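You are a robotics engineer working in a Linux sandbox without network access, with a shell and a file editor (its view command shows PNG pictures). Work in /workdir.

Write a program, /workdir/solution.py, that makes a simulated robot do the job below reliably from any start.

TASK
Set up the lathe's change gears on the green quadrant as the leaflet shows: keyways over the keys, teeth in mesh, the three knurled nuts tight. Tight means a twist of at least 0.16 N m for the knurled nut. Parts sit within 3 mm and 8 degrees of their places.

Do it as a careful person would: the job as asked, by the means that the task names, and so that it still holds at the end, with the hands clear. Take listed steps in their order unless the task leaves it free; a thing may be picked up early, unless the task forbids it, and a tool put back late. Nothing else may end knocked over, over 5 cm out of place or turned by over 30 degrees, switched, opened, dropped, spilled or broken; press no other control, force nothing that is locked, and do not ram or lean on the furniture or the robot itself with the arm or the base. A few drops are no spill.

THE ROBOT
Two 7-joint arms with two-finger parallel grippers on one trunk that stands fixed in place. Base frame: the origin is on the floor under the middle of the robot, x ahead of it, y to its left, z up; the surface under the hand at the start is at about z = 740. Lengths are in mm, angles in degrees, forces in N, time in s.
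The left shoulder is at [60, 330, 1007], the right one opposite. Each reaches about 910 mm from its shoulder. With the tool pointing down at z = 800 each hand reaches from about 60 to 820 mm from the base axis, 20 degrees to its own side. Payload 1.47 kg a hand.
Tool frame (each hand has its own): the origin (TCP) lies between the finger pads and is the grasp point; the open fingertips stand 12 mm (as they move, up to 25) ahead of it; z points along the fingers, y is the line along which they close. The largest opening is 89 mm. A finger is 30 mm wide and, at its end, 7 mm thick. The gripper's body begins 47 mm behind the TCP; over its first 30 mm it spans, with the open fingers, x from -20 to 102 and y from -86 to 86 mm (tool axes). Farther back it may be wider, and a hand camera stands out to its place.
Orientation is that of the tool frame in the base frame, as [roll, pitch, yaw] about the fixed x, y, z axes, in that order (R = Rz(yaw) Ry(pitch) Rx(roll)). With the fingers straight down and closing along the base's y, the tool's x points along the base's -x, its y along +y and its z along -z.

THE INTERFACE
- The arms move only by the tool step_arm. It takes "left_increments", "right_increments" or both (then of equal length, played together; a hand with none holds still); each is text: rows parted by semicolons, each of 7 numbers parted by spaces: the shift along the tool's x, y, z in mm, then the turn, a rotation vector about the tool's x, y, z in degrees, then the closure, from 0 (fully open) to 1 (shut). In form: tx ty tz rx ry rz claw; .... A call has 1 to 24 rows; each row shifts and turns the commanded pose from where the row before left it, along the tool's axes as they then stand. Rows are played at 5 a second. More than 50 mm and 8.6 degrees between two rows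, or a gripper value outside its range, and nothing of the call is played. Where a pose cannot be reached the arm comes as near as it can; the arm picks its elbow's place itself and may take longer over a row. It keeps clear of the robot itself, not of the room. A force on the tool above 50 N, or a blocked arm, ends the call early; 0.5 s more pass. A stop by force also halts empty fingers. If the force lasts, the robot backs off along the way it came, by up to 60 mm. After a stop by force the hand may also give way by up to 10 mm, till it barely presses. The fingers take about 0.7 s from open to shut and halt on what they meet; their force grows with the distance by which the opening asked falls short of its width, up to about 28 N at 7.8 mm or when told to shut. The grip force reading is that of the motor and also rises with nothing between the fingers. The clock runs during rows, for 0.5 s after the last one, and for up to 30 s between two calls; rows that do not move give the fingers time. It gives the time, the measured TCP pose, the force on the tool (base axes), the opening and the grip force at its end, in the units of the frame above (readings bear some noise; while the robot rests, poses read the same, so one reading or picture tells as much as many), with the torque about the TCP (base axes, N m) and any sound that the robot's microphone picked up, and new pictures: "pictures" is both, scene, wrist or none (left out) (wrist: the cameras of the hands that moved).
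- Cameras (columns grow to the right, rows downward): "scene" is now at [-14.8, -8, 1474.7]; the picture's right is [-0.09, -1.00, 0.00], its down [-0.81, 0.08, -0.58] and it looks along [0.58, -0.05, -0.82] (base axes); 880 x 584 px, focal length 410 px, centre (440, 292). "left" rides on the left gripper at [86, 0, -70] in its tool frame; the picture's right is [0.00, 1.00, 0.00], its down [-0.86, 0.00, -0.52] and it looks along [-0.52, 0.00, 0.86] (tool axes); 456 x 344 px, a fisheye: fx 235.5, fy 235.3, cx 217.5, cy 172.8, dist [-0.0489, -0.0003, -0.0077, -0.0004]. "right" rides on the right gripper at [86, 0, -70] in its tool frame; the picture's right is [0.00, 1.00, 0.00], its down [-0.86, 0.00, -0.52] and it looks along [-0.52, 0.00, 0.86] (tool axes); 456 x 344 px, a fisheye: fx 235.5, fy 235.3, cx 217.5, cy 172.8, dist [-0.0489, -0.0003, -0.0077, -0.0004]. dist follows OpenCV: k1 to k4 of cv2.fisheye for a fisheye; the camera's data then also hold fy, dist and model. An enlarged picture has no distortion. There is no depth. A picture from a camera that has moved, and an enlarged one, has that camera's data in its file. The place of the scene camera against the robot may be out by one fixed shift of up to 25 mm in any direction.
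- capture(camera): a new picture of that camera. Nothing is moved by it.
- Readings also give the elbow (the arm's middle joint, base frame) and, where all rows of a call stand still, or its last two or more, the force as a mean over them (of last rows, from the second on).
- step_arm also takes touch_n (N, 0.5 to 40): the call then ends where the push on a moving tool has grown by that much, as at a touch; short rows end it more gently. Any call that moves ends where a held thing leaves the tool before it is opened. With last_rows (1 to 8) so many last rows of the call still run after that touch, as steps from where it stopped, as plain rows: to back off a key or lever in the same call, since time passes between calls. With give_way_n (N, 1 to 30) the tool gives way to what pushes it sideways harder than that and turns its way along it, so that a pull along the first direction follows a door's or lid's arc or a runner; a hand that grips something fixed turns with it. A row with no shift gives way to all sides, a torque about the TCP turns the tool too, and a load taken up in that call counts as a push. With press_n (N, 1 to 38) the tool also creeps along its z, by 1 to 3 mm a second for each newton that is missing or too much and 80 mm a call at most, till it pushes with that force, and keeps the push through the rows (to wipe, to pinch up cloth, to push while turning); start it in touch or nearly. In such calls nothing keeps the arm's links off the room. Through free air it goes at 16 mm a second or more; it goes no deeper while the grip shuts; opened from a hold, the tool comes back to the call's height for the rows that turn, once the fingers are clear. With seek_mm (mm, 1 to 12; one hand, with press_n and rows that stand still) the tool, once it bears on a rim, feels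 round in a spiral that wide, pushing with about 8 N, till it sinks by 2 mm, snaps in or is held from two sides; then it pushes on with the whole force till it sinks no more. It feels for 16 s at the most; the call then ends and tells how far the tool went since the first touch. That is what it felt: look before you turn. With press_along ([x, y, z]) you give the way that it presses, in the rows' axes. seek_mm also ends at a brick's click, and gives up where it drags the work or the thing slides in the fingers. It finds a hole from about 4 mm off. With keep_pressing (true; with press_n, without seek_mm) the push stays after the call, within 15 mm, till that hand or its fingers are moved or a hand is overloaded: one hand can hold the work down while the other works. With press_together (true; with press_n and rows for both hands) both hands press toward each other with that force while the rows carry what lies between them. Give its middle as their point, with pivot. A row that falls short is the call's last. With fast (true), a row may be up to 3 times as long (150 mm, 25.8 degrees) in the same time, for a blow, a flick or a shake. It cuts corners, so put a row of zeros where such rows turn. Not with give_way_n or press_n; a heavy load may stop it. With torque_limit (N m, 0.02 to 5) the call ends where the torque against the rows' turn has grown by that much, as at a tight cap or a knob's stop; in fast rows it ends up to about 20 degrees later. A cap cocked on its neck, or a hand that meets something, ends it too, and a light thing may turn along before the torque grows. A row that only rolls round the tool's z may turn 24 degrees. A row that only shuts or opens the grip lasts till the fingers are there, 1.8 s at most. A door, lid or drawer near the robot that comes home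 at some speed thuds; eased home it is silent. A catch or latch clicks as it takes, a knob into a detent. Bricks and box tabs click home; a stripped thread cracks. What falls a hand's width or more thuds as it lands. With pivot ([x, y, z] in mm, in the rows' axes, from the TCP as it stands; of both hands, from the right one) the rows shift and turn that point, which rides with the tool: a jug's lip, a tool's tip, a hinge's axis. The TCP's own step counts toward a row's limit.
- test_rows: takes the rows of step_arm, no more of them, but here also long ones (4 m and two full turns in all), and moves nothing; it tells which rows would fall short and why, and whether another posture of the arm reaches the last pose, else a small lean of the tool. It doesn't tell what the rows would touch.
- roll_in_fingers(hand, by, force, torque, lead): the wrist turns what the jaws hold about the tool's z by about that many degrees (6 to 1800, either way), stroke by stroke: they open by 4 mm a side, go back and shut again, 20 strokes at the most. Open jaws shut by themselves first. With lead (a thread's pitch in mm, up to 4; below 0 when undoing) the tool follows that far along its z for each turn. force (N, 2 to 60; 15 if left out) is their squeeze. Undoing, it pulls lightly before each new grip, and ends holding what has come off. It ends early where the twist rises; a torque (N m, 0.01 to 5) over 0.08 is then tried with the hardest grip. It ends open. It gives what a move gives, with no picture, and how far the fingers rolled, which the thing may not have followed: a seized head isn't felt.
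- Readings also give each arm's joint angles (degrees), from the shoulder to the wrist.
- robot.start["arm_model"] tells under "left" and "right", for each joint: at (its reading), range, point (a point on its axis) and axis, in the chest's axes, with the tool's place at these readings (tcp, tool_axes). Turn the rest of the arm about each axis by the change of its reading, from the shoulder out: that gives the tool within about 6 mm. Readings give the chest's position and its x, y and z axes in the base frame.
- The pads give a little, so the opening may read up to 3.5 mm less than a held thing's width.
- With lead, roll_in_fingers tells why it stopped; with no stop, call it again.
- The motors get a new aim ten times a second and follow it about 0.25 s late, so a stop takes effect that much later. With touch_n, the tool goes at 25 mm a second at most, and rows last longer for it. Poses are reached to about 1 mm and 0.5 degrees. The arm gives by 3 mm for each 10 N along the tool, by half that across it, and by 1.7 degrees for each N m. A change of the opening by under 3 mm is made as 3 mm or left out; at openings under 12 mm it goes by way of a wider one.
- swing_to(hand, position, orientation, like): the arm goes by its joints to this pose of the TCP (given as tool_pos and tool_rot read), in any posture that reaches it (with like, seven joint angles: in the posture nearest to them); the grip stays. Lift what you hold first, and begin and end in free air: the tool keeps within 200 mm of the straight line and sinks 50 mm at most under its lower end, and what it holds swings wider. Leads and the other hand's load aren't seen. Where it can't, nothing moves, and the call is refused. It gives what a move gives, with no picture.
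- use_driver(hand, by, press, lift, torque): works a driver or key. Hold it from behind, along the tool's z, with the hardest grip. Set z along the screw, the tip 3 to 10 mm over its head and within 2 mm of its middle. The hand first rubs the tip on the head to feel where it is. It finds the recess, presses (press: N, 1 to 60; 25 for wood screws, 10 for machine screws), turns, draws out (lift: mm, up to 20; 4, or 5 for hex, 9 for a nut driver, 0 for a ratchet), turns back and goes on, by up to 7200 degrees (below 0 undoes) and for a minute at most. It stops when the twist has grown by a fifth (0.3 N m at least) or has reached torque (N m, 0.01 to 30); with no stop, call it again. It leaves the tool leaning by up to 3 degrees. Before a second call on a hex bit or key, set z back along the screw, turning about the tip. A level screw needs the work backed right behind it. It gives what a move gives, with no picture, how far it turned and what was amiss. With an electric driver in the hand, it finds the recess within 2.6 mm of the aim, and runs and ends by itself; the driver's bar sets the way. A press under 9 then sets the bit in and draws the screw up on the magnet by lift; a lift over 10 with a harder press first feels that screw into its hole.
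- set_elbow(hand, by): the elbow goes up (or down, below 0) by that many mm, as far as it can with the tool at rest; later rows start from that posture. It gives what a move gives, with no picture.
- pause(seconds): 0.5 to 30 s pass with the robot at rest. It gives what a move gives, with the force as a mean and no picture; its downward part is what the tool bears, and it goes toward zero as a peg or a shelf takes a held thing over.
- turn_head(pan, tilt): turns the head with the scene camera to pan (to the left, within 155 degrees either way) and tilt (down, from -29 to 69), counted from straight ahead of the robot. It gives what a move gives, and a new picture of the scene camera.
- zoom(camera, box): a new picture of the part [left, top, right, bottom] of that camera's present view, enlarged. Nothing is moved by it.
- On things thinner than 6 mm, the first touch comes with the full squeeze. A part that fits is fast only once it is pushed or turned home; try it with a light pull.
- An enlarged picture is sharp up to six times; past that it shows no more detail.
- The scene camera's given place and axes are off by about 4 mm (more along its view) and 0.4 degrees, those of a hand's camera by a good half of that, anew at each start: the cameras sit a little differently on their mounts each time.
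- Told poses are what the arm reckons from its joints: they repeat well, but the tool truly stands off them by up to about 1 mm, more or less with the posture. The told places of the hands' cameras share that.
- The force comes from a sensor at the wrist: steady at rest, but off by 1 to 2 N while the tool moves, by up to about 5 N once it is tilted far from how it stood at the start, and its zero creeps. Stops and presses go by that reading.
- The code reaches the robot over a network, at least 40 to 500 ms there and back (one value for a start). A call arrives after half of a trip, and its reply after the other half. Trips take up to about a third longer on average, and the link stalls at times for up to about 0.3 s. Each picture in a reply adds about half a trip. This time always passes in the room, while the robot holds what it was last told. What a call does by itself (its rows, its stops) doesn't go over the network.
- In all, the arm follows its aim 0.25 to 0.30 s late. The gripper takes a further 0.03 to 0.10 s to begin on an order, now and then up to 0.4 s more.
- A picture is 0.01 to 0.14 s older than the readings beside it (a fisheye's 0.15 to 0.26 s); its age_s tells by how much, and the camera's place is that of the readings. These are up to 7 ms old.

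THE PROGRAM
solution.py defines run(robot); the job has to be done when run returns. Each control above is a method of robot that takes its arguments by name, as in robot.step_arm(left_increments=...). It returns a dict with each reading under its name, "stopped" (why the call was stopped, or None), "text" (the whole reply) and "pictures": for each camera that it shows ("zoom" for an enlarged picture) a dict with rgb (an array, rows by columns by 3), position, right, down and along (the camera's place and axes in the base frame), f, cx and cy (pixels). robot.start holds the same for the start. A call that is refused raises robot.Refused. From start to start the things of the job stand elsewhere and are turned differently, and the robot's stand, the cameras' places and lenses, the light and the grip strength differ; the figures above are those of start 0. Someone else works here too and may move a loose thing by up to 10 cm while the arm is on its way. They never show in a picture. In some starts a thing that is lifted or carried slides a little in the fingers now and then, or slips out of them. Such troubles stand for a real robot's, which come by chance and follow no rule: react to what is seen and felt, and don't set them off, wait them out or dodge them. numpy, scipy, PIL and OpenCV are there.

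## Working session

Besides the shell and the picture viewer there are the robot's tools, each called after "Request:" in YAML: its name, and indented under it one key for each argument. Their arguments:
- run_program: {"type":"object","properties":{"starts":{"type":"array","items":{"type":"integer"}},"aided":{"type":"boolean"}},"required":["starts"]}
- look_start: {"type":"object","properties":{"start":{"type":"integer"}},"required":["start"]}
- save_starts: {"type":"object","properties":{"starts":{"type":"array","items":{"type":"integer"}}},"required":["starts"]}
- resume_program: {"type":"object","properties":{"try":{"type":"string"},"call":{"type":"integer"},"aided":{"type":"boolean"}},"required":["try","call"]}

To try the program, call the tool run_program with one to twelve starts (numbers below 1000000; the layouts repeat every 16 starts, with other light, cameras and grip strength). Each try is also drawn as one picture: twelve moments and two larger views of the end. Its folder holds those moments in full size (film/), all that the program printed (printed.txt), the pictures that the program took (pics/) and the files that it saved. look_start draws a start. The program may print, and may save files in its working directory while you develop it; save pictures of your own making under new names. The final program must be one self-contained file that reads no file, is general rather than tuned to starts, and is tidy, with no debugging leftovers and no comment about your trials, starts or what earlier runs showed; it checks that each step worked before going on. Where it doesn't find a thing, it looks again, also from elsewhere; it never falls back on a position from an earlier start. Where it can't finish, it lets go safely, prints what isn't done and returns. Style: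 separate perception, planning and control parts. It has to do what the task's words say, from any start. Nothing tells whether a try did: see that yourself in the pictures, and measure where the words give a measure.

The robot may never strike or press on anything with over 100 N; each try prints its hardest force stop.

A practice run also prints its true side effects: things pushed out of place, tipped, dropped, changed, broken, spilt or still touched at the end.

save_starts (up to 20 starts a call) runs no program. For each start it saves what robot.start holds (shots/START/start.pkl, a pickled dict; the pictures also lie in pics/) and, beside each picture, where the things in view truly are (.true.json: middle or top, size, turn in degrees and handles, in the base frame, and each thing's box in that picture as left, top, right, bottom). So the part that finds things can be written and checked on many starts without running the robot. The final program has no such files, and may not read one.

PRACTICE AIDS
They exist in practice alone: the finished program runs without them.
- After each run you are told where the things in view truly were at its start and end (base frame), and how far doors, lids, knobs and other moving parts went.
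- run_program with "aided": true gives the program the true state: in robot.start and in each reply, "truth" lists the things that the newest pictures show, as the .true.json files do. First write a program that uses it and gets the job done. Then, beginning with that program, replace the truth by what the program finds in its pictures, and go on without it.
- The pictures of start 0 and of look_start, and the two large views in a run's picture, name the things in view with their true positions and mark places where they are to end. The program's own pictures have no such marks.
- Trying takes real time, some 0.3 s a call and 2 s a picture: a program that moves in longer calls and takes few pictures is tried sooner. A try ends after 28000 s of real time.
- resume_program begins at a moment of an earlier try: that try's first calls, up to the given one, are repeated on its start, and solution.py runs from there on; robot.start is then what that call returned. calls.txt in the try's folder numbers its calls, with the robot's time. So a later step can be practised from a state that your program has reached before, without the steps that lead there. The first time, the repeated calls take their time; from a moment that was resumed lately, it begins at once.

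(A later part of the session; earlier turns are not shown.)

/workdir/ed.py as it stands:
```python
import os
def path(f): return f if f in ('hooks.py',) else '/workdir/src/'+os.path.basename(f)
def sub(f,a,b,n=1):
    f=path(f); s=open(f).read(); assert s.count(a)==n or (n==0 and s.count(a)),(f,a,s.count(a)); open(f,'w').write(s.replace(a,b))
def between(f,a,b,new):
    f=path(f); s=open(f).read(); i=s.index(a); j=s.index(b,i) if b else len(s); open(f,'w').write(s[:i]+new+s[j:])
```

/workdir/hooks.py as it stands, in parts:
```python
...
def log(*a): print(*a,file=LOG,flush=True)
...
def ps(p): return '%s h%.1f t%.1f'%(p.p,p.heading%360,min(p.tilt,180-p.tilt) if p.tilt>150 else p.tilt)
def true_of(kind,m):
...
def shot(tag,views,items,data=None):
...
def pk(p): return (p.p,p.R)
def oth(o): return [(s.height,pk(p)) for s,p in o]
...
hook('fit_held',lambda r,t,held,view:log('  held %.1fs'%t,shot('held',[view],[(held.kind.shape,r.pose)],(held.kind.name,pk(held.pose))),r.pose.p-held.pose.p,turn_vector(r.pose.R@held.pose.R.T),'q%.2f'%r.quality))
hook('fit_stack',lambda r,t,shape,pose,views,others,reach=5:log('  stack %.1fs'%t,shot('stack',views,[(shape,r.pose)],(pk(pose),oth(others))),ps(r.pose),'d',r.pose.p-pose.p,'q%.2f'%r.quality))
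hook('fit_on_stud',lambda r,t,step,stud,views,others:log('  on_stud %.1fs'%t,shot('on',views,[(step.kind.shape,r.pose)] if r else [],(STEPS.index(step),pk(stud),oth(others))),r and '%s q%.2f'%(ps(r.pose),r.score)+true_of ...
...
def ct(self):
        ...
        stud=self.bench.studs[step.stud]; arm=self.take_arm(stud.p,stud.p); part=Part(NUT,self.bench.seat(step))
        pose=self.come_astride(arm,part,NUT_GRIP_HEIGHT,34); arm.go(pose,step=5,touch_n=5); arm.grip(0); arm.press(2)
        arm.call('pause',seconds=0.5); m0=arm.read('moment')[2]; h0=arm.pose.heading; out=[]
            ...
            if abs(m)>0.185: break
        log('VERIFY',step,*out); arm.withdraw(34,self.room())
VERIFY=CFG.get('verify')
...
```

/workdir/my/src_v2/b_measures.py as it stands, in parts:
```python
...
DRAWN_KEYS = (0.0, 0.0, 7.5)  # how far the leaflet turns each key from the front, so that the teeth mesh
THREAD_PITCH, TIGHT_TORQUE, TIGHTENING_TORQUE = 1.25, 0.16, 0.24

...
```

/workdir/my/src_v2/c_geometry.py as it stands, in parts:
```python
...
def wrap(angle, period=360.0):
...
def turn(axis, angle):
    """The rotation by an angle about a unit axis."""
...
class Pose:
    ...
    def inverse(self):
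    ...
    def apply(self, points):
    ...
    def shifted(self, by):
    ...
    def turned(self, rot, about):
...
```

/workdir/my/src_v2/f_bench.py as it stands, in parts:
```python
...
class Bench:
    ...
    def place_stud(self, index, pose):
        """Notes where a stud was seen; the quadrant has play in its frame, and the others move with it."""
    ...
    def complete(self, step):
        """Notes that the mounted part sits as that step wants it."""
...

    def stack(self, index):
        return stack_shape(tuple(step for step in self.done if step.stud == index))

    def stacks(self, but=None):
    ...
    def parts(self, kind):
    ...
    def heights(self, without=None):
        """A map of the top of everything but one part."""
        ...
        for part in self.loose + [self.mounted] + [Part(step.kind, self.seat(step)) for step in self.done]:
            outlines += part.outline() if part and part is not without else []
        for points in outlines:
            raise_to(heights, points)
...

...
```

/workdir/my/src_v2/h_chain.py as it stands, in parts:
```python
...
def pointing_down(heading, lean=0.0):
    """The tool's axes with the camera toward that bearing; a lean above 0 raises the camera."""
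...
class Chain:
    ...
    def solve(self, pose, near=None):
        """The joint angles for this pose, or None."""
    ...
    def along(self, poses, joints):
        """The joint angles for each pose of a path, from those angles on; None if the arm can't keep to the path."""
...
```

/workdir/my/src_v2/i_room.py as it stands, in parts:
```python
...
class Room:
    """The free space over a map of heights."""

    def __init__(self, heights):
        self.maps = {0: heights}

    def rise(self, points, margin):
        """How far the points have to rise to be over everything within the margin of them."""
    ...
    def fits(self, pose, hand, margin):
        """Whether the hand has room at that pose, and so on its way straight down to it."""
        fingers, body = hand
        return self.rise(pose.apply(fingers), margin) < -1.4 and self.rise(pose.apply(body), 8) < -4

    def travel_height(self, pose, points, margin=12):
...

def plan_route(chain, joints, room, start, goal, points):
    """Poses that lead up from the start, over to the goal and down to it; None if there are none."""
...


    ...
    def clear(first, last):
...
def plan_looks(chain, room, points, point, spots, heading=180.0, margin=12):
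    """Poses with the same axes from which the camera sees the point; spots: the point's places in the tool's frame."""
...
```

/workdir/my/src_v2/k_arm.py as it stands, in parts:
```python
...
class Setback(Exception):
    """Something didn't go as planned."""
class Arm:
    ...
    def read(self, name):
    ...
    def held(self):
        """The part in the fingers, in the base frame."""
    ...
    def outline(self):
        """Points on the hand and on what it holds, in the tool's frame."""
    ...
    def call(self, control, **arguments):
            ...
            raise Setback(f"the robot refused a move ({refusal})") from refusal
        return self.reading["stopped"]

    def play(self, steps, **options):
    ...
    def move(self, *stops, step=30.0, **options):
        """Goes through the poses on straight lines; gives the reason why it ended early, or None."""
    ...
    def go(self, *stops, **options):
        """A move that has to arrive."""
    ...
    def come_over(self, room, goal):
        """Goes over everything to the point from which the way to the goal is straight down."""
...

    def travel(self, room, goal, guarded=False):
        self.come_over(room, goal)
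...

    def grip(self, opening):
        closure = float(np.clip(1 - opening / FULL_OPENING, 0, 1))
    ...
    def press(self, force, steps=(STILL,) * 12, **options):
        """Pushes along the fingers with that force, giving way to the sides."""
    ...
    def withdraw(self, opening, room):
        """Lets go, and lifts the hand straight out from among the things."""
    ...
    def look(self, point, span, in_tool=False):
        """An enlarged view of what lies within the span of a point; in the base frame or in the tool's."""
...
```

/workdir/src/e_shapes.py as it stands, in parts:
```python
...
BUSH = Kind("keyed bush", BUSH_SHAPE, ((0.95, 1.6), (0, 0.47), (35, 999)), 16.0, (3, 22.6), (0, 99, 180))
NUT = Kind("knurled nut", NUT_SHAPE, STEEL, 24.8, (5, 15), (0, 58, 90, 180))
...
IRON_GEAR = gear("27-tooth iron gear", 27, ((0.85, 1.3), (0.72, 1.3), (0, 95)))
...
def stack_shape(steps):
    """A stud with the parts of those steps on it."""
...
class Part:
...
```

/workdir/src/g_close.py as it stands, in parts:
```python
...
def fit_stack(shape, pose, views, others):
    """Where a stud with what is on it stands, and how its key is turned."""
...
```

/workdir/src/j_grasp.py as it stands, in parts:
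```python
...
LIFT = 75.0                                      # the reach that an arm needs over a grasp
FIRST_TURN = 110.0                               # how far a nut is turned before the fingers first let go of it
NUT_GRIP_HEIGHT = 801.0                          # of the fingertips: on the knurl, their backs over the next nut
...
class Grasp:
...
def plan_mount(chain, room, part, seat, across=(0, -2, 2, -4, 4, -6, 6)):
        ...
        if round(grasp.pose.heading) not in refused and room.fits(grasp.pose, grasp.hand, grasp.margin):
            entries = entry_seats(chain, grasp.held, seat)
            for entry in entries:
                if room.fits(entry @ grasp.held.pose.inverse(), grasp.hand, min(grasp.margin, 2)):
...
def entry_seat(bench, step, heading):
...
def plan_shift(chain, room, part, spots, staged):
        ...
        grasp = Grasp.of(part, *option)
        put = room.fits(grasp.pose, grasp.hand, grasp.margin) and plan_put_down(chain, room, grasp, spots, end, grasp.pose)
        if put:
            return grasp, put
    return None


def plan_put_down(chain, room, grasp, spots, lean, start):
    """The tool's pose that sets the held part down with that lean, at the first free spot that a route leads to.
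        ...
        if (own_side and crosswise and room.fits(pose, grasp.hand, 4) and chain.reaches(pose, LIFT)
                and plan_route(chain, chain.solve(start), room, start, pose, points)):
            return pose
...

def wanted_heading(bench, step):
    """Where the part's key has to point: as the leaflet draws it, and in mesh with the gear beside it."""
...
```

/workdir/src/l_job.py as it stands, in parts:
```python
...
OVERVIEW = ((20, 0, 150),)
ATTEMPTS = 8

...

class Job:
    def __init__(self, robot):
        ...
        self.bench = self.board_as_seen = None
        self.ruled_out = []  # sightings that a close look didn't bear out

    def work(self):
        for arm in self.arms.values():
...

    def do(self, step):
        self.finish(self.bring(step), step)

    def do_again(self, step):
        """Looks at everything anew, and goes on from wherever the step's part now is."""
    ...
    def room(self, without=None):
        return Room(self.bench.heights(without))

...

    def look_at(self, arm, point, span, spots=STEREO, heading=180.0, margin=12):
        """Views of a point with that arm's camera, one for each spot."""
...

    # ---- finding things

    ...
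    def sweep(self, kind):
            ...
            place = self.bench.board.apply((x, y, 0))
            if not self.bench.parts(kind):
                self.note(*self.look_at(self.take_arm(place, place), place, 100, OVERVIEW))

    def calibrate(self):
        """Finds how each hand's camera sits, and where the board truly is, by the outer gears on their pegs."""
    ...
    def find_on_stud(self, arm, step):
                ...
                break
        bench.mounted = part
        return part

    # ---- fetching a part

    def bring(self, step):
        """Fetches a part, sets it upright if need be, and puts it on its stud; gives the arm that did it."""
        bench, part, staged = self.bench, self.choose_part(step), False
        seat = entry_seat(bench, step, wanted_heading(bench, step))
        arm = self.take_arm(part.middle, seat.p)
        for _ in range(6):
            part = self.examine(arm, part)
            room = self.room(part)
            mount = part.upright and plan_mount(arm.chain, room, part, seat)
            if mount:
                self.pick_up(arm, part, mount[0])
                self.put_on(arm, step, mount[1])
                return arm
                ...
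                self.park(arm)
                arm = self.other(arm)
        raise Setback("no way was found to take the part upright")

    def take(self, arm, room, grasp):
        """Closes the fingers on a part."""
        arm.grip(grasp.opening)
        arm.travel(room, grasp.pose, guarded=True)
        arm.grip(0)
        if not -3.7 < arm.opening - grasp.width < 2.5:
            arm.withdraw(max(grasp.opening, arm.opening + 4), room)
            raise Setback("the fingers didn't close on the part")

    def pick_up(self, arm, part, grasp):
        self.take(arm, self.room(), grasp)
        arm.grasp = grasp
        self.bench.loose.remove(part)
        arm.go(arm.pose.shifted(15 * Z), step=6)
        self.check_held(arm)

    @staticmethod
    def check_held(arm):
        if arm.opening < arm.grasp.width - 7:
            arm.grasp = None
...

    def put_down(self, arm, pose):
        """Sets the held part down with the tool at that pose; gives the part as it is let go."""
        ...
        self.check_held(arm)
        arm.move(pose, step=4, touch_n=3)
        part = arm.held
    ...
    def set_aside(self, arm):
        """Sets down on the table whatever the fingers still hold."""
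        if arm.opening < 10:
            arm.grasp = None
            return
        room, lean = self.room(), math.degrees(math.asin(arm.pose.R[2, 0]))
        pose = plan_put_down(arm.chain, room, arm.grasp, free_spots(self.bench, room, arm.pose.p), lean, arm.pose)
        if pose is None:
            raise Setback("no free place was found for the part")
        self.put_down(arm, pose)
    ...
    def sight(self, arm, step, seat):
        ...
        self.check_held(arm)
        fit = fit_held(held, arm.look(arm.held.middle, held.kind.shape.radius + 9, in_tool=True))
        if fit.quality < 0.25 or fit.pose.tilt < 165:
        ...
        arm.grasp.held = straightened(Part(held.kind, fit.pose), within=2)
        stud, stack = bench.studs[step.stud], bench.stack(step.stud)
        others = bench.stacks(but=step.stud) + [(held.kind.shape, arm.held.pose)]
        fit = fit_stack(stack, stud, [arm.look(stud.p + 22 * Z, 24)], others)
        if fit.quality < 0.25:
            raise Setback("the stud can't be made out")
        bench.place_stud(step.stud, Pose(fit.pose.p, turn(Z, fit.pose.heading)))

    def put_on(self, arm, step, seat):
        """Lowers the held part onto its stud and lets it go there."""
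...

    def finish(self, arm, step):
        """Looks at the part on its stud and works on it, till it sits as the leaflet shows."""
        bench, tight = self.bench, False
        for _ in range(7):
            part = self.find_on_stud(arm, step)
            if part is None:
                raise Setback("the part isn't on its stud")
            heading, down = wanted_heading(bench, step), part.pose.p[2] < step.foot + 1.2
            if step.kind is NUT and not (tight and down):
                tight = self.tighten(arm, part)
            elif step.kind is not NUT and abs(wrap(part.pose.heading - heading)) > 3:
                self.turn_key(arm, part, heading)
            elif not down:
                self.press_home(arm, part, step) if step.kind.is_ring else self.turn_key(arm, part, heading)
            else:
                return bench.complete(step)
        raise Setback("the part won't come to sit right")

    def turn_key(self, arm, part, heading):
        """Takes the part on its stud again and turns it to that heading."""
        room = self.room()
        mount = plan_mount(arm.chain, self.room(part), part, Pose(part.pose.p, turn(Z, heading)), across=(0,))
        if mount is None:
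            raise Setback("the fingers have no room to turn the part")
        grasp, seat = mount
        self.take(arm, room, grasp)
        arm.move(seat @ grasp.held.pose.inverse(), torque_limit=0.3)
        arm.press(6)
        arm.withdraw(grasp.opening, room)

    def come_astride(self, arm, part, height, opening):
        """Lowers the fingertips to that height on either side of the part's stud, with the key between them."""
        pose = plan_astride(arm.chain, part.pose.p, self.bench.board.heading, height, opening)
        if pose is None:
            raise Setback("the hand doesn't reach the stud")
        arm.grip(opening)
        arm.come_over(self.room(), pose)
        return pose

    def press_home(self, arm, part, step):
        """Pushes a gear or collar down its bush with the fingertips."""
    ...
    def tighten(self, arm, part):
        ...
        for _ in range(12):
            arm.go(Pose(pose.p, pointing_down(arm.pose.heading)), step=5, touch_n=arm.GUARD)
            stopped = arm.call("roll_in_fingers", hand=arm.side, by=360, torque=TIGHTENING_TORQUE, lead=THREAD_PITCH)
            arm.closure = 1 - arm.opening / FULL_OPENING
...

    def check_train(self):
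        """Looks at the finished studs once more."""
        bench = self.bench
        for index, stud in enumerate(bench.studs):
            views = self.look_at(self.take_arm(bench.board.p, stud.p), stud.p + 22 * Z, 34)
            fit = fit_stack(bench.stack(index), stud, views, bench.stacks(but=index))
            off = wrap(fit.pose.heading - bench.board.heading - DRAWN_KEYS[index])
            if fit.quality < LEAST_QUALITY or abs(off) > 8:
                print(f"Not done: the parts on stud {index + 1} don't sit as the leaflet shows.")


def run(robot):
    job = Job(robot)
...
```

```bash
cd /workdir && grep -m2 REFUSED runs/021_start37/log.txt | cut -c1-300; python3 - <<'E'
from ed import *
# bench
f='f_bench.py'
sub(f,'''    def stack(self, index):
        return stack_shape(tuple(step for step in self.done if step.stud == index))
''','''    def steps_on(self, index):
        return tuple(step for step in self.done if step.stud == index)

    def stack(self, index):
        return stack_shape(self.steps_on(index))

    def drawn_heading(self, index):
        return self.board.heading + DRAWN_KEYS[index]

    def key_error(self, index):
        return wrap(self.studs[index].heading - self.drawn_heading(index))
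''')
sub(f,'''            outlines += part.outline() if part and part is not without else []
''','''            if part and not (without and np.allclose(part.middle, without.middle)):
                outlines += part.outline()
''')
# room
f='i_room.py'
sub(f,'''    def __init__(self, heights):
        self.maps = {0: heights}
''','''    def __init__(self, heights, balked=()):
        self.maps, self.balked = {0: heights}, balked  # balked: poses of the tool at which a grasp has failed
''')
sub(f,'''        return self.rise(pose.apply(fingers), margin) < -1.4 and self.rise(pose.apply(body), 8) < -4
''','''        return (self.rise(pose.apply(fingers), margin) < -1.4 and self.rise(pose.apply(body), 8) < -4
                and not any(np.linalg.norm(pose.p - p.p) < 4 and abs(pose.R - p.R).max() < 0.15 for p in self.balked))
''')
# grasp
f='j_grasp.py'
sub(f,'''            entries = entry_seats(chain, grasp.held, seat)
''','''            entries = entry_seats(chain, grasp.held, seat) if chain.reaches(grasp.pose, LIFT) else []
''')
sub(f,'''        put = room.fits(grasp.pose, grasp.hand, grasp.margin) and plan_put_down(chain, room, grasp, spots, end, grasp.pose)
        if put:
            return grasp, put
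''','''        if room.fits(grasp.pose, grasp.hand, grasp.margin) and chain.reaches(grasp.pose, LIFT):
            put = plan_put_down(chain, chain.solve(grasp.pose), room, grasp, spots, end, grasp.pose)
            if put:
                return grasp, put
''')
sub(f,'def plan_put_down(chain, room,','def plan_put_down(chain, joints, room,')
sub(f,'plan_route(chain, chain.solve(start), room','plan_route(chain, joints, room')
between(f,'def wanted_heading(',None,'''def plan_key_turn(bench):
    """The step whose part is to be turned next so that the keys point as drawn, and the lift for that; or None.

    The middle stud comes first, as its gears drive the others. A push-fit gear that is a tooth out against
    its mate is lifted out of mesh for the turn, and its bush comes along.
    """
    for index in (1, 0, 2):
        steps, error = bench.steps_on(index), abs(bench.key_error(index))
        if error > KEY_PLAY and steps[-1].kind is not NUT:
            a_tooth_out = index == 0 and error > 10 and any(step.kind is IRON_GEAR for step in bench.done)
            return (steps[1], MESH_LIFT) if a_tooth_out else (steps[-1], 0.0)
    return None
''')
sub(f,'''FIRST_TURN = 110.0 ''','''KEY_PLAY, MESH_LIFT = 3.0, 11.5                  # how far a key may be out; the lift that frees a gear's teeth
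FIRST_TURN = 110.0 ''')
sub('b_measures.py','''THREAD_PITCH, TIGHT_TORQUE, TIGHTENING_TORQUE = 1.25, 0.16, 0.24''','''KEY_TOLERANCE = 8.0
THREAD_PITCH, TIGHTENING_TORQUE = 1.25, 0.24  # N m: half as much again as the twist that counts as tight''')
# arm
f='k_arm.py'
sub(f,'''        return self.reading["stopped"]
''','''        if self.grasp and self.opening < self.grasp.width - 6.5:
            opening, self.grasp = self.grasp.opening, None
            self.grip(opening)
            raise Setback("the part slipped out of the fingers")
        return self.reading["stopped"]
''')
between(f,'    def travel(self','    def grip(self','''    def travel(self, room, goal):
        self.come_over(room, goal)
        if np.linalg.norm(goal.p - self.pose.p) > 3:
            self.go(goal)

    def feel_down(self, goal):
        """Goes down among other things, and stops at a touch; tells whether it got there."""
        self.move(goal, step=5, touch_n=self.GUARD)
        return np.linalg.norm(goal.p - self.pose.p) < 2.5

''')
f='l_job.py'
between(f,'ATTEMPTS = 8','class Job:','''ATTEMPTS = 12


def persist(name, first, again=None):
    """Does something, and does it again after each setback; a computation that fails is one, too."""
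    for attempt in range(ATTEMPTS):
        try:
            return (again if attempt and again else first)()
        except Exception as setback:
            print(f"{name}: {setback}")
    raise Setback(f"{name}, which failed {ATTEMPTS} times")


''')
sub(f,'''        self.ruled_out = []  # sightings that a close look didn't bear out
''','''        self.ruled_out = []  # sightings that a close look didn't bear out
        self.balked = []     # poses of the tool at which a grasp has failed
''')
sub(f,'''    def do(self, step):
        self.finish(''','''    def do(self, step):
        if step.kind is not BUSH:
            self.true_up_keys()
        self.finish(''')
sub(f,'Room(self.bench.heights(without))','Room(self.bench.heights(without), self.balked)')
between(f,'    def look_at(','    # ---- finding things','''    def tour(self, arm, point, spots=STEREO, heading=180.0, margin=12):
        """Brings the arm's camera to one pose after another from which it sees the point, one for each spot."""
        room = self.room()
        poses = plan_looks(arm.chain, room, arm.outline, point, spots, heading, margin)
        if poses is None:
            raise Setback("no place was found to look from")
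        for pose in sorted(poses, key=lambda pose: np.linalg.norm(pose.p - arm.pose.p)):
            arm.travel(room, pose)
            yield pose

    def look_at(self, arm, point, span, *where, **how):
        return [arm.look(point, span) for _ in self.tour(arm, point, *where, **how)]

''')
sub(f,'''            if not self.bench.parts(kind):
                self.note(*self.look_at(self.take_arm(place, place), place, 100, OVERVIEW))
''','''            if not self.bench.parts(kind):
                with suppress(Setback):
                    self.note(*self.look_at(self.take_arm(place, place), place, 100, OVERVIEW))
''')
sub(f,'''        bench.mounted = part
        return part
''','''        bench.mounted = part
        return part

    def measure_studs(self, indices):
        """Notes where those studs stand and how their keys are turned."""
        bench, middle = self.bench, self.bench.studs[1].p
        arm, points = self.take_arm(middle, middle), [bench.studs[index].p + 18 * Z for index in indices]
        views = [[arm.look(point, 30) for point in points] for _ in self.tour(arm, middle + 18 * Z)]
        for index, pair in zip(indices, zip(*views)):
            self.note_stud(index, pair, bench.stacks(but=index))

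    def note_stud(self, index, views, others):
        fit = fit_stack(self.bench.stack(index), self.bench.studs[index], views, others)
        if fit.quality < 0.25:
            raise Setback(f"stud {index + 1} can't be made out")
        self.bench.place_stud(index, Pose(fit.pose.p, turn(Z, fit.pose.heading)))
''')
sub(f,'seat = entry_seat(bench, step, wanted_heading(bench, step))','seat = entry_seat(bench, step, bench.drawn_heading(step.stud))')
sub(f,'''                arm = self.other(arm)
        raise''','''                arm = self.other(arm)
        self.balked.clear()
        raise''')
between(f,'    def take(self','    def put_down(','''    def take(self, arm, room, grasp):
        """Closes the fingers on a part."""
        arm.grip(grasp.opening)
        arm.come_over(room, grasp.pose)
        if arm.feel_down(grasp.pose):
            arm.grip(0)
            if -3.7 < arm.opening - grasp.width < 2.5:
                return
        self.balked.append(grasp.pose)
        arm.withdraw(max(grasp.opening, arm.opening + 4 * (arm.closure == 1)), room)
        raise Setback("the fingers didn't get hold of the part")

    def pick_up(self, arm, part, grasp):
        self.take(arm, self.room(), grasp)
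        arm.grasp = grasp
        self.bench.loose.remove(part)
        arm.go(arm.pose.shifted(15 * Z), step=6)

''')
sub(f,'        self.check_held(arm)\n        arm.move(pose, step=4','        arm.move(pose, step=4')
between(f,'        if arm.opening < 10:','        if pose is None:','''        room, lean = self.room(), math.degrees(math.asin(arm.pose.R[2, 0]))
        spots = free_spots(self.bench, room, arm.pose.p)
        pose = plan_put_down(arm.chain, arm.joints, room, arm.grasp, spots, lean, arm.pose)
''')
sub(f,'        self.check_held(arm)\n        fit = fit_held','        fit = fit_held')
between(f,'        stud, stack = bench.studs[step.stud], bench.stack(step.stud)','    def put_on(','''        others = bench.stacks(but=step.stud) + [(held.kind.shape, arm.held.pose)]
        self.note_stud(step.stud, [arm.look(bench.studs[step.stud].p + 22 * Z, 24)], others)
        if step.kind.is_ring and abs(bench.key_error(step.stud)) > KEY_TOLERANCE:
            raise Setback("the key has turned away")

''')
sub(f,'            self.check_held(arm)\n','')
between(f,'    def finish(self','    def come_astride(','''    def finish(self, arm, step):
        """Looks at the part on its stud and works on it, till it sits as the leaflet shows."""
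        bench, kind, tight = self.bench, step.kind, False
        heading = bench.drawn_heading(step.stud)
        for _ in range(7):
            part = self.find_on_stud(arm, step)
            if part is None:
                raise Setback("the part isn't on its stud")
            down, error = part.upright and part.pose.p[2] < step.foot + 1.2, abs(wrap(part.pose.heading - heading))
            if down and (tight if kind is NUT else error < KEY_PLAY):
                return bench.complete(step)
            if kind is NUT:
                tight = self.tighten(arm, part)
            elif kind.is_ring and not down and (error < 2 * KEY_PLAY or not part.upright):
                self.press_home(arm, part, step)
            else:
                self.turn_key(arm, part, heading)
        raise Setback("the part won't come to sit right")

    def true_up_keys(self):
        """Turns the keys back to where the leaflet has them: a push on one stud can spin the parts on another."""
        bench = self.bench
        indices = [index for index in range(3) if bench.steps_on(index)[-1].kind is not NUT]
        for turns_left in reversed(range(6)):
            self.measure_studs(indices)
            planned = plan_key_turn(bench)
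            if planned and turns_left:
                step, lift = planned
                part = Part(step.kind, bench.seat(step))
                self.turn_key(self.take_arm(part.middle, part.middle), part, bench.drawn_heading(step.stud), lift)
            elif all(abs(bench.key_error(index)) < KEY_TOLERANCE - 2 for index in indices):
                return
        raise Setback("the keys won't stay as the leaflet shows")

    def turn_key(self, arm, part, heading, lift=0.0):
        """Takes the part on its stud again and turns it to that heading."""
        room = self.room()
        mount = plan_mount(arm.chain, self.room(part), part, Pose(part.pose.p, turn(Z, heading)), across=(0,))
        if mount is None:
            self.balked.clear()
            raise Setback("the fingers have no room to turn the part")
        grasp, seat = mount
        self.take(arm, room, grasp)
        goal = seat @ grasp.held.pose.inverse()
        try:
            if lift:
                arm.go(arm.pose.shifted(lift * Z), goal.shifted(lift * Z), step=4)
                arm.move(goal, step=3, touch_n=3)
            else:
                arm.move(goal, torque_limit=0.3)
            arm.press(6)
        finally:
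            arm.withdraw(grasp.opening, room)

''')
sub(f,'''            arm.go(Pose(pose.p, pointing_down(arm.pose.heading)), step=5, touch_n=arm.GUARD)
''','''            if not arm.feel_down(Pose(pose.p, pointing_down(arm.pose.heading))):
                break
''')
between(f,'    def check_train(self):','def run(robot):','''    def check_train(self):
        """Looks at the finished studs once more."""
        self.measure_studs(range(3))
        for index in range(3):
            if abs(self.bench.key_error(index)) > KEY_TOLERANCE:
                print(f"Not done: the parts on stud {index + 1} have turned away from where the leaflet has them.")


''')
sub('hooks.py',"others,reach=5:log('  stack %.1fs'%t,shot('stack',views,[(shape,r.pose)],(pk(pose),oth(others))),ps(r.pose),'d',r.pose.p-pose.p,'q%.2f'%r.quality))","others:log('  stack %.1fs'%t,shot('stack',views,[(shape,r.pose)],(pk(pose),oth(others))),ps(r.pose),'d',r.pose.p-pose.p,'q%.2f'%r.quality,true_of(BUSH,r.pose.p+12*Z)))")
sub('hooks.py',"log('VERIFY',step,*out); arm.withdraw(34,self.room())","y0=true_of(NUT,part.middle); arm.withdraw(34,self.room()); self.look_at(arm,part.middle,30,OVERVIEW); log('VERIFY',step,*out,'before',y0,'after',true_of(NUT,part.middle))")
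sub('hooks.py',"        pose=self.come_astride(arm,part,NUT_GRIP_HEIGHT,34)","        self.look_at(arm,part.middle,30,OVERVIEW); pose=self.come_astride(arm,part,NUT_GRIP_HEIGHT,34)")
s=open('hooks.py').read()
s+='''
_persist=persist
def persist(name,first,again=None):
    def w(f):
        def g():
            try: return f()
            except Setback: raise
            except Exception: log('EXC',traceback.format_exc()); raise
        return g
    return _persist(name,w(first),again and w(again))
'''
open('hooks.py','w').write(s)
E
grep -n "wanted_heading\|check_held\|guarded\|TIGHT_TORQUE" src/*.py t16.py; ./build.sh; cat t16.py | head -50
```

```text
    #2 REFUSED swing_to it found no way there; nothing moved
t16.py:28:            room=Room(B.heights(part)); seat=Pose(np.r_[B.studs[step.stud].p[:2],ENTRY_FOOT.get(step.kind,RING_ENTRY_FOOT)],turn(Z,wanted_heading(B,step)))
2088 solution.py
exec(open('lib.py').read())
import json; FLIP=len(sys.argv)>2
def truth_part(t):
    k=KIND[t['name']]; tilt=t.get('tilt',0)
    R=turn(Z,t['yaw']-90) if tilt<4 or tilt>176 and 0 else turn(Z,t['yaw']-90)@turn(Y,tilt)
    return Part(k,k.shape.centred(np.array(t['centre'],float),R))
def bench_of(s):
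    T=json.load(open(sorted(glob.glob(f'shots/{s}/pics/*scene.true.json'))[0])); T=T if isinstance(T,list) else T.get('things',T)
    q=[t for t in T if t['name']=='gear quadrant'][0]['centre']; B=Bench(Pose(np.array([q[0]+25,q[1],754.]),turn(Z,180)))
    for t in T:
        if 4<t.get('tilt',0)<176 and t['name'] in KIND and (level(t['yaw']-90)[0]>0)!=((t['centre'][0]>q[0])!=FLIP): t['yaw']+=180
    for t in T:
        if 4<t.get('tilt',0)<30 and t['name']=='knurled nut' and t['centre'][0]<q[0]: t['yaw']=90
    B.loose=[truth_part(t) for t in T if t['name'] in KIND]
    for p in B.loose:
        if p.pose.tilt<4: p.pose.p[2]=B.floor(p.pose.p)
    l=([t for t in T if 'leaflet' in t['name']]+[dict(centre=[q[0]+25+205,q[1],873],yaw=-90)])[0]; L=Pose(np.array(l['centre'],float),turn(Z,l['yaw']+90)).local(np.dstack([MAP_CELLS,np.zeros(MAP_SIZE)]))
    B.leaflet=((abs(L[...,1])<230)*np.clip(2.1*(L[...,0]+68),0,270)).astype(np.float32)
    c,p0=pickle.load(open('my/clutter.pkl','rb')); B.clutter=np.roll(c,np.rint(B.board.p-p0)[:2].astype(int),(0,1))
    st=pickle.load(open(f'shots/{s}/start.pkl','rb')); return B,{h:Chain(st,h) for h in('left','right')}
if __name__=='__main__':
  for s in eval(sys.argv[1]):
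    B,C=bench_of(s); out=[]; t0=time.time()
    for step in STEPS:
        part=[p for p in B.loose if p.kind is step.kind][0]; staged=False; txt=step.kind.name[:2]
        h=None
        for it in range(7):
            room=Room(B.heights(part)); seat=Pose(np.r_[B.studs[step.stud].p[:2],ENTRY_FOOT.get(step.kind,RING_ENTRY_FOOT)],turn(Z,wanted_heading(B,step)))
            h=h or choose_side(C,part.middle,seat.p)
            looks=plan_looks(C[h],Room(B.heights()),carried_points(FULL_OPENING),part.middle,[(30,-60,80),(30,60,80)])
            if not looks: txt+=' NOLOOK'
            elif looks[0].tilt<179: txt+=' L%d/%d'%(looks[0].heading,180-looks[0].tilt)
            m=plan_mount(C[h],room,part,seat) if part.upright else None
            if m:
                g,e=m; txt+=' %s%d'%(h[0],round(g.pose.heading))+(' x%d'%g.held.middle[0] if g.held.middle[0].round() else '')+(' m%d'%g.margin if g.margin<4 else '')
                goal=sight_pose(e@g.held.pose.inverse(),g.held)
            else:
                m=plan_shift(C[h],room,part,free_spots(B,room,part.middle),staged)
                if not m: txt+=' SWAP'; h='left' if h=='right' else 'right'; continue
                g,goal=m; new=g.held.moved(goal); lean=lambda p:round(math.degrees(math.asin(p.R[2,0])))
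                txt+=' [%s%d/%d w%d m%d>%d/%d t%d]'%(h[0],round(g.pose.heading),lean(g.pose),g.width,g.margin,round(goal.heading),lean(goal),new.pose.tilt)
            if looks and not plan_route(C[h],C[h].solve(looks[1]),Room(B.heights()),looks[1],g.pose,carried_points(g.opening)): txt+=' NOWAY1'
            if not plan_route(C[h],C[h].solve(g.pose),room,g.pose,goal,carried_points(g.opening,g.held)): txt+=' NOWAY2'
            if not txt.rstrip(' NOWAY12').endswith(']'): break
            rest=min(step.kind.rests,key=lambda r:abs(r-new.pose.tilt)); R=turn(Z,bearing(new.pose.axis))@turn(Y,rest) if rest else turn(Z,new.pose.heading)
            part.pose=step.kind.shape.centred(np.r_[new.middle[:2],740+step.kind.shape.depth(R)],R); staged=True; h=None
        B.loose.remove(part); B.done.append(step); B.studs[step.stud]=Pose(B.studs[step.stud].p,seat.R); out+=[txt] if len(txt)>9 else []
    print(s,'%.0fs'%(time.time()-t0),'|'.join(out),flush=True)
```

```bash
cd /workdir && cat cfg.json && echo && wc -l src/*.py hooks.py && cat build.sh && cat t16.py
```

```text
{"run":"021_start32","step":4,"watch":true,"code":"probe1.py"}
    16 src/a_head.py
    27 src/b_measures.py
    96 src/c_geometry.py
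   278 src/d_fit.py
   129 src/e_shapes.py
   269 src/f_bench.py
   135 src/g_close.py
    79 src/h_chain.py
   110 src/i_room.py
   236 src/j_grasp.py
   160 src/k_arm.py
   430 src/l_job.py
   123 hooks.py
  2088 total
#!/bin/bash
cd /workdir; cat src/*.py > solution.py
[ "$1" = final ] || cat hooks.py >> solution.py
python3 -c "import solution" && (python3 -m pyflakes solution.py 2>/dev/null | head); wc -l solution.py
exec(open('lib.py').read())
import json; FLIP=len(sys.argv)>2
def truth_part(t):
    k=KIND[t['name']]; tilt=t.get('tilt',0)
    R=turn(Z,t['yaw']-90) if tilt<4 or tilt>176 and 0 else turn(Z,t['yaw']-90)@turn(Y,tilt)
    return Part(k,k.shape.centred(np.array(t['centre'],float),R))
def bench_of(s):
    T=json.load(open(sorted(glob.glob(f'shots/{s}/pics/*scene.true.json'))[0])); T=T if isinstance(T,list) else T.get('things',T)
    q=[t for t in T if t['name']=='gear quadrant'][0]['centre']; B=Bench(Pose(np.array([q[0]+25,q[1],754.]),turn(Z,180)))
    for t in T:
        if 4<t.get('tilt',0)<176 and t['name'] in KIND and (level(t['yaw']-90)[0]>0)!=((t['centre'][0]>q[0])!=FLIP): t['yaw']+=180
    for t in T:
        if 4<t.get('tilt',0)<30 and t['name']=='knurled nut' and t['centre'][0]<q[0]: t['yaw']=90
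    B.loose=[truth_part(t) for t in T if t['name'] in KIND]
    for p in B.loose:
        if p.pose.tilt<4: p.pose.p[2]=B.floor(p.pose.p)
    l=([t for t in T if 'leaflet' in t['name']]+[dict(centre=[q[0]+25+205,q[1],873],yaw=-90)])[0]; L=Pose(np.array(l['centre'],float),turn(Z,l['yaw']+90)).local(np.dstack([MAP_CELLS,np.zeros(MAP_SIZE)]))
    B.leaflet=((abs(L[...,1])<230)*np.clip(2.1*(L[...,0]+68),0,270)).astype(np.float32)
    c,p0=pickle.load(open('my/clutter.pkl','rb')); B.clutter=np.roll(c,np.rint(B.board.p-p0)[:2].astype(int),(0,1))
    st=pickle.load(open(f'shots/{s}/start.pkl','rb')); return B,{h:Chain(st,h) for h in('left','right')}
if __name__=='__main__':
  for s in eval(sys.argv[1]):
    B,C=bench_of(s); out=[]; t0=time.time()
    for step in STEPS:
        part=[p for p in B.loose if p.kind is step.kind][0]; staged=False; txt=step.kind.name[:2]
        h=None
        for it in range(7):
            room=Room(B.heights(part)); seat=Pose(np.r_[B.studs[step.stud].p[:2],ENTRY_FOOT.get(step.kind,RING_ENTRY_FOOT)],turn(Z,wanted_heading(B,step)))
            h=h or choose_side(C,part.middle,seat.p)
            looks=plan_looks(C[h],Room(B.heights()),carried_points(FULL_OPENING),part.middle,[(30,-60,80),(30,60,80)])
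            if not looks: txt+=' NOLOOK'
            elif looks[0].tilt<179: txt+=' L%d/%d'%(looks[0].heading,180-looks[0].tilt)
            m=plan_mount(C[h],room,part,seat) if part.upright else None
            if m:
                g,e=m; txt+=' %s%d'%(h[0],round(g.pose.heading))+(' x%d'%g.held.middle[0] if g.held.middle[0].round() else '')+(' m%d'%g.margin if g.margin<4 else '')
                goal=sight_pose(e@g.held.pose.inverse(),g.held)
            else:
                m=plan_shift(C[h],room,part,free_spots(B,room,part.middle),staged)
                if not m: txt+=' SWAP'; h='left' if h=='right' else 'right'; continue
                g,goal=m; new=g.held.moved(goal); lean=lambda p:round(math.degrees(math.asin(p.R[2,0])))
                txt+=' [%s%d/%d w%d m%d>%d/%d t%d]'%(h[0],round(g.pose.heading),lean(g.pose),g.width,g.margin,round(goal.heading),lean(goal),new.pose.tilt)
            if looks and not plan_route(C[h],C[h].solve(looks[1]),Room(B.heights()),looks[1],g.pose,carried_points(g.opening)): txt+=' NOWAY1'
            if not plan_route(C[h],C[h].solve(g.pose),room,g.pose,goal,carried_points(g.opening,g.held)): txt+=' NOWAY2'
            if not txt.rstrip(' NOWAY12').endswith(']'): break
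            rest=min(step.kind.rests,key=lambda r:abs(r-new.pose.tilt)); R=turn(Z,bearing(new.pose.axis))@turn(Y,rest) if rest else turn(Z,new.pose.heading)
            part.pose=step.kind.shape.centred(np.r_[new.middle[:2],740+step.kind.shape.depth(R)],R); staged=True; h=None
        B.loose.remove(part); B.done.append(step); B.studs[step.stud]=Pose(B.studs[step.stud].p,seat.R); out+=[txt] if len(txt)>9 else []
    print(s,'%.0fs'%(time.time()-t0),'|'.join(out),flush=True)
```

```bash
cd /workdir && cat src/a_head.py src/b_measures.py src/c_geometry.py src/k_arm.py
```

```text
"""Sets up the lathe's change gears on the quadrant, as the leaflet shows.

The file has five parts: measures, geometry, perception, planning and control.
Lengths are in mm, angles in degrees, forces in N; places are in the robot's base frame.
"""
import itertools
import math
from contextlib import suppress
from dataclasses import dataclass, field
from functools import cached_property, lru_cache, partial

import cv2
import numpy as np
from scipy import ndimage, optimize
from scipy.spatial.transform import Rotation

# ======================================================================================================
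# Measures of the kit and of the robot
# ======================================================================================================

TABLE, BOARD_TOP, PEG_SEAT, QUADRANT_TOP, STUD_TOP = 740.0, 754.0, 761.0, 768.0, 800.0

# The board's own frame: the origin in the middle of its top, x to the front, y toward the FEED end.
BOARD_HALF = (100.0, 255.0)
QUADRANT_MIDDLE, QUADRANT_HALF, FRAME_HALF = (25.0, 0.0), (24.0, 85.0), (34.0, 95.0)
STUD_SPOTS = ((25.0, -43.2), (25.0, 0.0), (25.0, 44.3))
WASHER_SPOT = (25.0, -74.0)
GEAR_PEGS = ((-40, -205), (-45, -115), (-62, -35), (-62, 35), (-45, 125), (-40, 205))
SMALL_PEGS = ((55, -225), (55, -173), (55, -121), (55, 122), (55, 176), (55, 230))
LEAFLET_SLOPE, LEAFLET_HEIGHT = 2.1, 270.0
WOOD_COLOUR, TABLE_COLOUR = (200, 168, 118), (98, 121, 100)

DRAWN_KEYS = (0.0, 0.0, 7.5)  # how far the leaflet turns each key from the front, so that the teeth mesh
KEY_TOLERANCE = 8.0
THREAD_PITCH, TIGHTENING_TORQUE = 1.25, 0.24  # N m: half as much again as the twist that counts as tight

FULL_OPENING, FINGER_HALF_WIDTH = 88.8, 15.0


def fingertip(opening):
    """How far the fingertips stand ahead of the tool's origin."""
    return float(np.interp(opening, [0, 18, 31, 44, 62, FULL_OPENING], [24.0, 24.9, 24.7, 23.5, 20.5, 12.2]))


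# ======================================================================================================
# Geometry
# ======================================================================================================

X, Y, Z = np.eye(3)


def unit(v):
    return v / (np.linalg.norm(v, axis=-1, keepdims=True) + 1e-12)


def wrap(angle, period=360.0):
    return (angle + period / 2) % period - period / 2


def turn(axis, angle):
    """The rotation by an angle about a unit axis."""
    a = math.radians(angle)
    k = np.array([[0, -axis[2], axis[1]], [axis[2], 0, -axis[0]], [-axis[1], axis[0], 0]])
    return np.eye(3) + math.sin(a) * k + (1 - math.cos(a)) * k @ k


def turn_vector(rot):
    return Rotation.from_matrix(rot).as_rotvec(degrees=True)


def turn_by(vector):
    return Rotation.from_rotvec(vector, degrees=True).as_matrix()


def turn_onto(a, b):
    """The shortest rotation that takes the unit vector a to b."""
    axis = np.cross(a, b)
    if np.linalg.norm(axis) < 1e-9:
        axis = np.cross(a, X if abs(a[0]) < 0.9 else Y)
    return turn(unit(axis), angle_between(a, b))


def angle_between(a, b):
    return math.degrees(math.acos(np.clip(a @ b, -1, 1)))


def bearing(v):
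    return math.degrees(math.atan2(v[1], v[0]))


def level(angle):
    """The level unit vector of that bearing."""
    return turn(Z, angle)[:, 0]


@dataclass
class Pose:
    p: np.ndarray
    R: np.ndarray = field(default_factory=lambda: np.eye(3))

    def __matmul__(self, other):
        return Pose(self.p + self.R @ other.p, self.R @ other.R)

    def inverse(self):
        return Pose(-self.R.T @ self.p, self.R.T)

    def apply(self, points):
        return np.asarray(points, float) @ self.R.T + self.p

    def local(self, points):
        return (np.asarray(points, float) - self.p) @ self.R

    def shifted(self, by):
        return Pose(self.p + by, self.R)

    def turned(self, rot, about):
        return Pose(about + rot @ (self.p - about), rot @ self.R)

    @property
    def axis(self):
        return self.R[:, 2]

    @property
    def tilt(self):
        return angle_between(self.axis, Z)

    @property
    def heading(self):
        """The bearing of the x axis: of a part's key or keyway, or of a hand's camera."""
        return bearing(turn_onto(self.axis, math.copysign(1, self.axis[2]) * Z) @ self.R[:, 0])


def rim(radius, z=0.0, around=(0, 0)):
    a = np.linspace(0, 2 * math.pi, 20, endpoint=False)
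    return np.c_[around[0] + radius * np.cos(a), around[1] + radius * np.sin(a), 0 * a + z]


def rectangle(half, z=0.0, around=(0, 0)):
    return np.array([(around[0] + i * half[0], around[1] + j * half[1], z) for i in (-1, 1) for j in (-1, 1)])


# ======================================================================================================
# Control: one arm
# ======================================================================================================

class Setback(Exception):
    """Something didn't go as planned."""


class Arm:
    """An arm with its gripper and camera."""
    MOST_ROWS, STILL = 24, (0,) * 6
    GUARD = 5.0  # the force that ends a move near other things

    def __init__(self, robot, side):
        self.robot, self.side, self.reading = robot, side, robot.start
        self.chain = Chain(robot.start, side)
        self.lens = robot.start["pictures"][side]
        self.mount = self.pose.inverse() @ told_camera(self.lens)
        self.camera_error = Pose(np.zeros(3))
        self.closure = 0.0
        self.grasp = None  # while the fingers hold a part
        self.home = Pose(np.array([430, 370 * self.chain.outward, 1060.0]), pointing_down(-70 * self.chain.outward))

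    def read(self, name):
        return self.reading[f"{self.side}_{name}"]

    @property
    def pose(self):
        rot = Rotation.from_euler("xyz", self.read("tool_rot"), degrees=True).as_matrix()
        return Pose(np.array(self.read("tool_pos"), float), rot)

    @property
    def joints(self):
        return np.array(self.read("joint angles"), float)

    @property
    def opening(self):
        return self.read("grip_width")

    @property
    def held(self):
        """The part in the fingers, in the base frame."""
        return self.grasp.held.moved(self.pose)

    @property
    def outline(self):
        """Points on the hand and on what it holds, in the tool's frame."""
        return carried_points(self.opening, self.grasp and self.grasp.held)

    def call(self, control, **arguments):
        """Calls one of the robot's controls; gives the reason why it ended early, or None."""
        try:
            self.reading = getattr(self.robot, control)(**arguments)
        except self.robot.Refused as refusal:
            raise Setback(f"the robot refused a move ({refusal})") from refusal
        if self.grasp and self.opening < self.grasp.width - 6.5:
            opening, self.grasp = self.grasp.opening, None
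            self.grip(opening)
            raise Setback("the part slipped out of the fingers")
        return self.reading["stopped"]

    def play(self, steps, **options):
        for first in range(0, len(steps), self.MOST_ROWS):
            rows = [" ".join(f"{v:.4f}" for v in (*step, self.closure)) for step in steps[first:first + self.MOST_ROWS]]
            stopped = self.call("step_arm", **{f"{self.side}_increments": ";".join(rows)}, **options)
            if stopped:
                return stopped
        return None

    def move(self, *stops, step=30.0, **options):
        """Goes through the poses on straight lines; gives the reason why it ended early, or None."""
        steps, at = [], self.pose
        for stop in stops:
            shift, swing = stop.p - at.p, turn_vector(at.R.T @ stop.R)
            count = math.ceil(max(np.linalg.norm(shift) / step, np.linalg.norm(swing) / 8.3, 1e-3))
            steps += [(*(shift @ at.R @ turn_by(swing * k / count) / count), *(swing / count)) for k in range(count)]
            at = stop
        return self.play(steps + [self.STILL] * 2, **options)

    def check_arrival(self, goal, stopped):
        if stopped or np.linalg.norm(self.pose.p - goal.p) > 8:
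            raise Setback(f"the {self.side} hand didn't get where it was sent ({stopped or 'it fell short'})")

    def go(self, *stops, **options):
        """A move that has to arrive."""
        self.check_arrival(stops[-1], self.move(*stops, **options))

    def swing(self, pose, joints):
        """Goes by the joints to a pose in free air."""
        angles = Rotation.from_matrix(pose.R).as_euler("xyz", degrees=True)
        self.check_arrival(pose, self.call("swing_to", hand=self.side, position=pose.p.tolist(),
                                           orientation=angles.tolist(), like=joints.tolist()))

    def unfold(self):
        """Goes home from any posture high over the table."""
        self.swing(self.chain.forward(Chain.UNFOLDED)[0], Chain.UNFOLDED)
        self.swing(self.home, self.chain.solve(self.home))

    def come_over(self, room, goal):
        """Goes over everything to the point from which the way to the goal is straight down."""
        route = plan_route(self.chain, self.joints, room, self.pose, goal, self.outline)
        if route is None:
            raise Setback(f"no route was found for the {self.side} hand")
        if route[1].p[2] > self.pose.p[2] + 2:
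            self.go(route[1], step=15)
        for pose, joints in plan_swings(self.chain, self.joints, room, route[1:-1], self.outline):
            self.swing(pose, joints)
        self.call("pause", seconds=0.5)  # a swing ends before the arm is quite at rest

    def travel(self, room, goal):
        self.come_over(room, goal)
        if np.linalg.norm(goal.p - self.pose.p) > 3:
            self.go(goal)

    def feel_down(self, goal):
        """Goes down among other things, and stops at a touch; tells whether it got there."""
        self.move(goal, step=5, touch_n=self.GUARD)
        return np.linalg.norm(goal.p - self.pose.p) < 2.5

    def grip(self, opening):
        closure = float(np.clip(1 - opening / FULL_OPENING, 0, 1))
        if closure != self.closure:
            self.closure = closure
            self.play([self.STILL])

    def press(self, force, steps=(STILL,) * 12, **options):
        """Pushes along the fingers with that force, giving way to the sides."""
        return self.play(steps, press_n=force, give_way_n=1, **options)

    def ease_off(self):
        for _ in range(3):
            if abs(np.dot(self.read("wrist_force"), self.pose.axis)) > 3:
                self.press(1)

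    def withdraw(self, opening, room):
        """Lets go, and lifts the hand straight out from among the things."""
        self.grasp = None
        self.ease_off()
        self.grip(opening)
        height = room.travel_height(self.pose, self.outline)
        self.go(self.pose.shifted(np.clip(height - self.pose.p[2], 5, LIFT) * Z), step=12)

    def look(self, point, span, in_tool=False):
        """An enlarged view of what lies within the span of a point; in the base frame or in the tool's."""
        ray = (self.pose @ self.mount).local(point)
        angle = math.atan2(math.hypot(*ray[:2]), ray[2])
        lens, size = self.lens, np.array(self.lens["rgb"].shape[1::-1])
        middle = [lens["cx"], lens["cy"]] + lens["f"] * angle * (1 + lens["dist"][0] * angle ** 2) * unit(ray[:2])
        half = size * np.clip(lens["f"] * span / np.linalg.norm(ray) / size[1], 1 / 12, 1 / 2)
        picture = enlarge(self.robot, self.side, np.clip(middle, half, size - half) + [-half, half])
        tool = Pose(np.zeros(3)) if in_tool else told_camera(picture) @ self.mount.inverse()
        fingers = [(tool @ Pose(np.array([0, side * (self.opening / 2 + 7), fingertip(self.opening) - 30])),
                    np.array([FINGER_HALF_WIDTH + 0.5, 6.5, 30.5])) for side in (1, -1)]
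        return View.of(picture, tool @ self.mount @ self.camera_error, fingers)


def enlarge(robot, camera, corners):
    return robot.zoom(camera=camera, box=np.ravel(corners).tolist())["pictures"]["zoom"]
```

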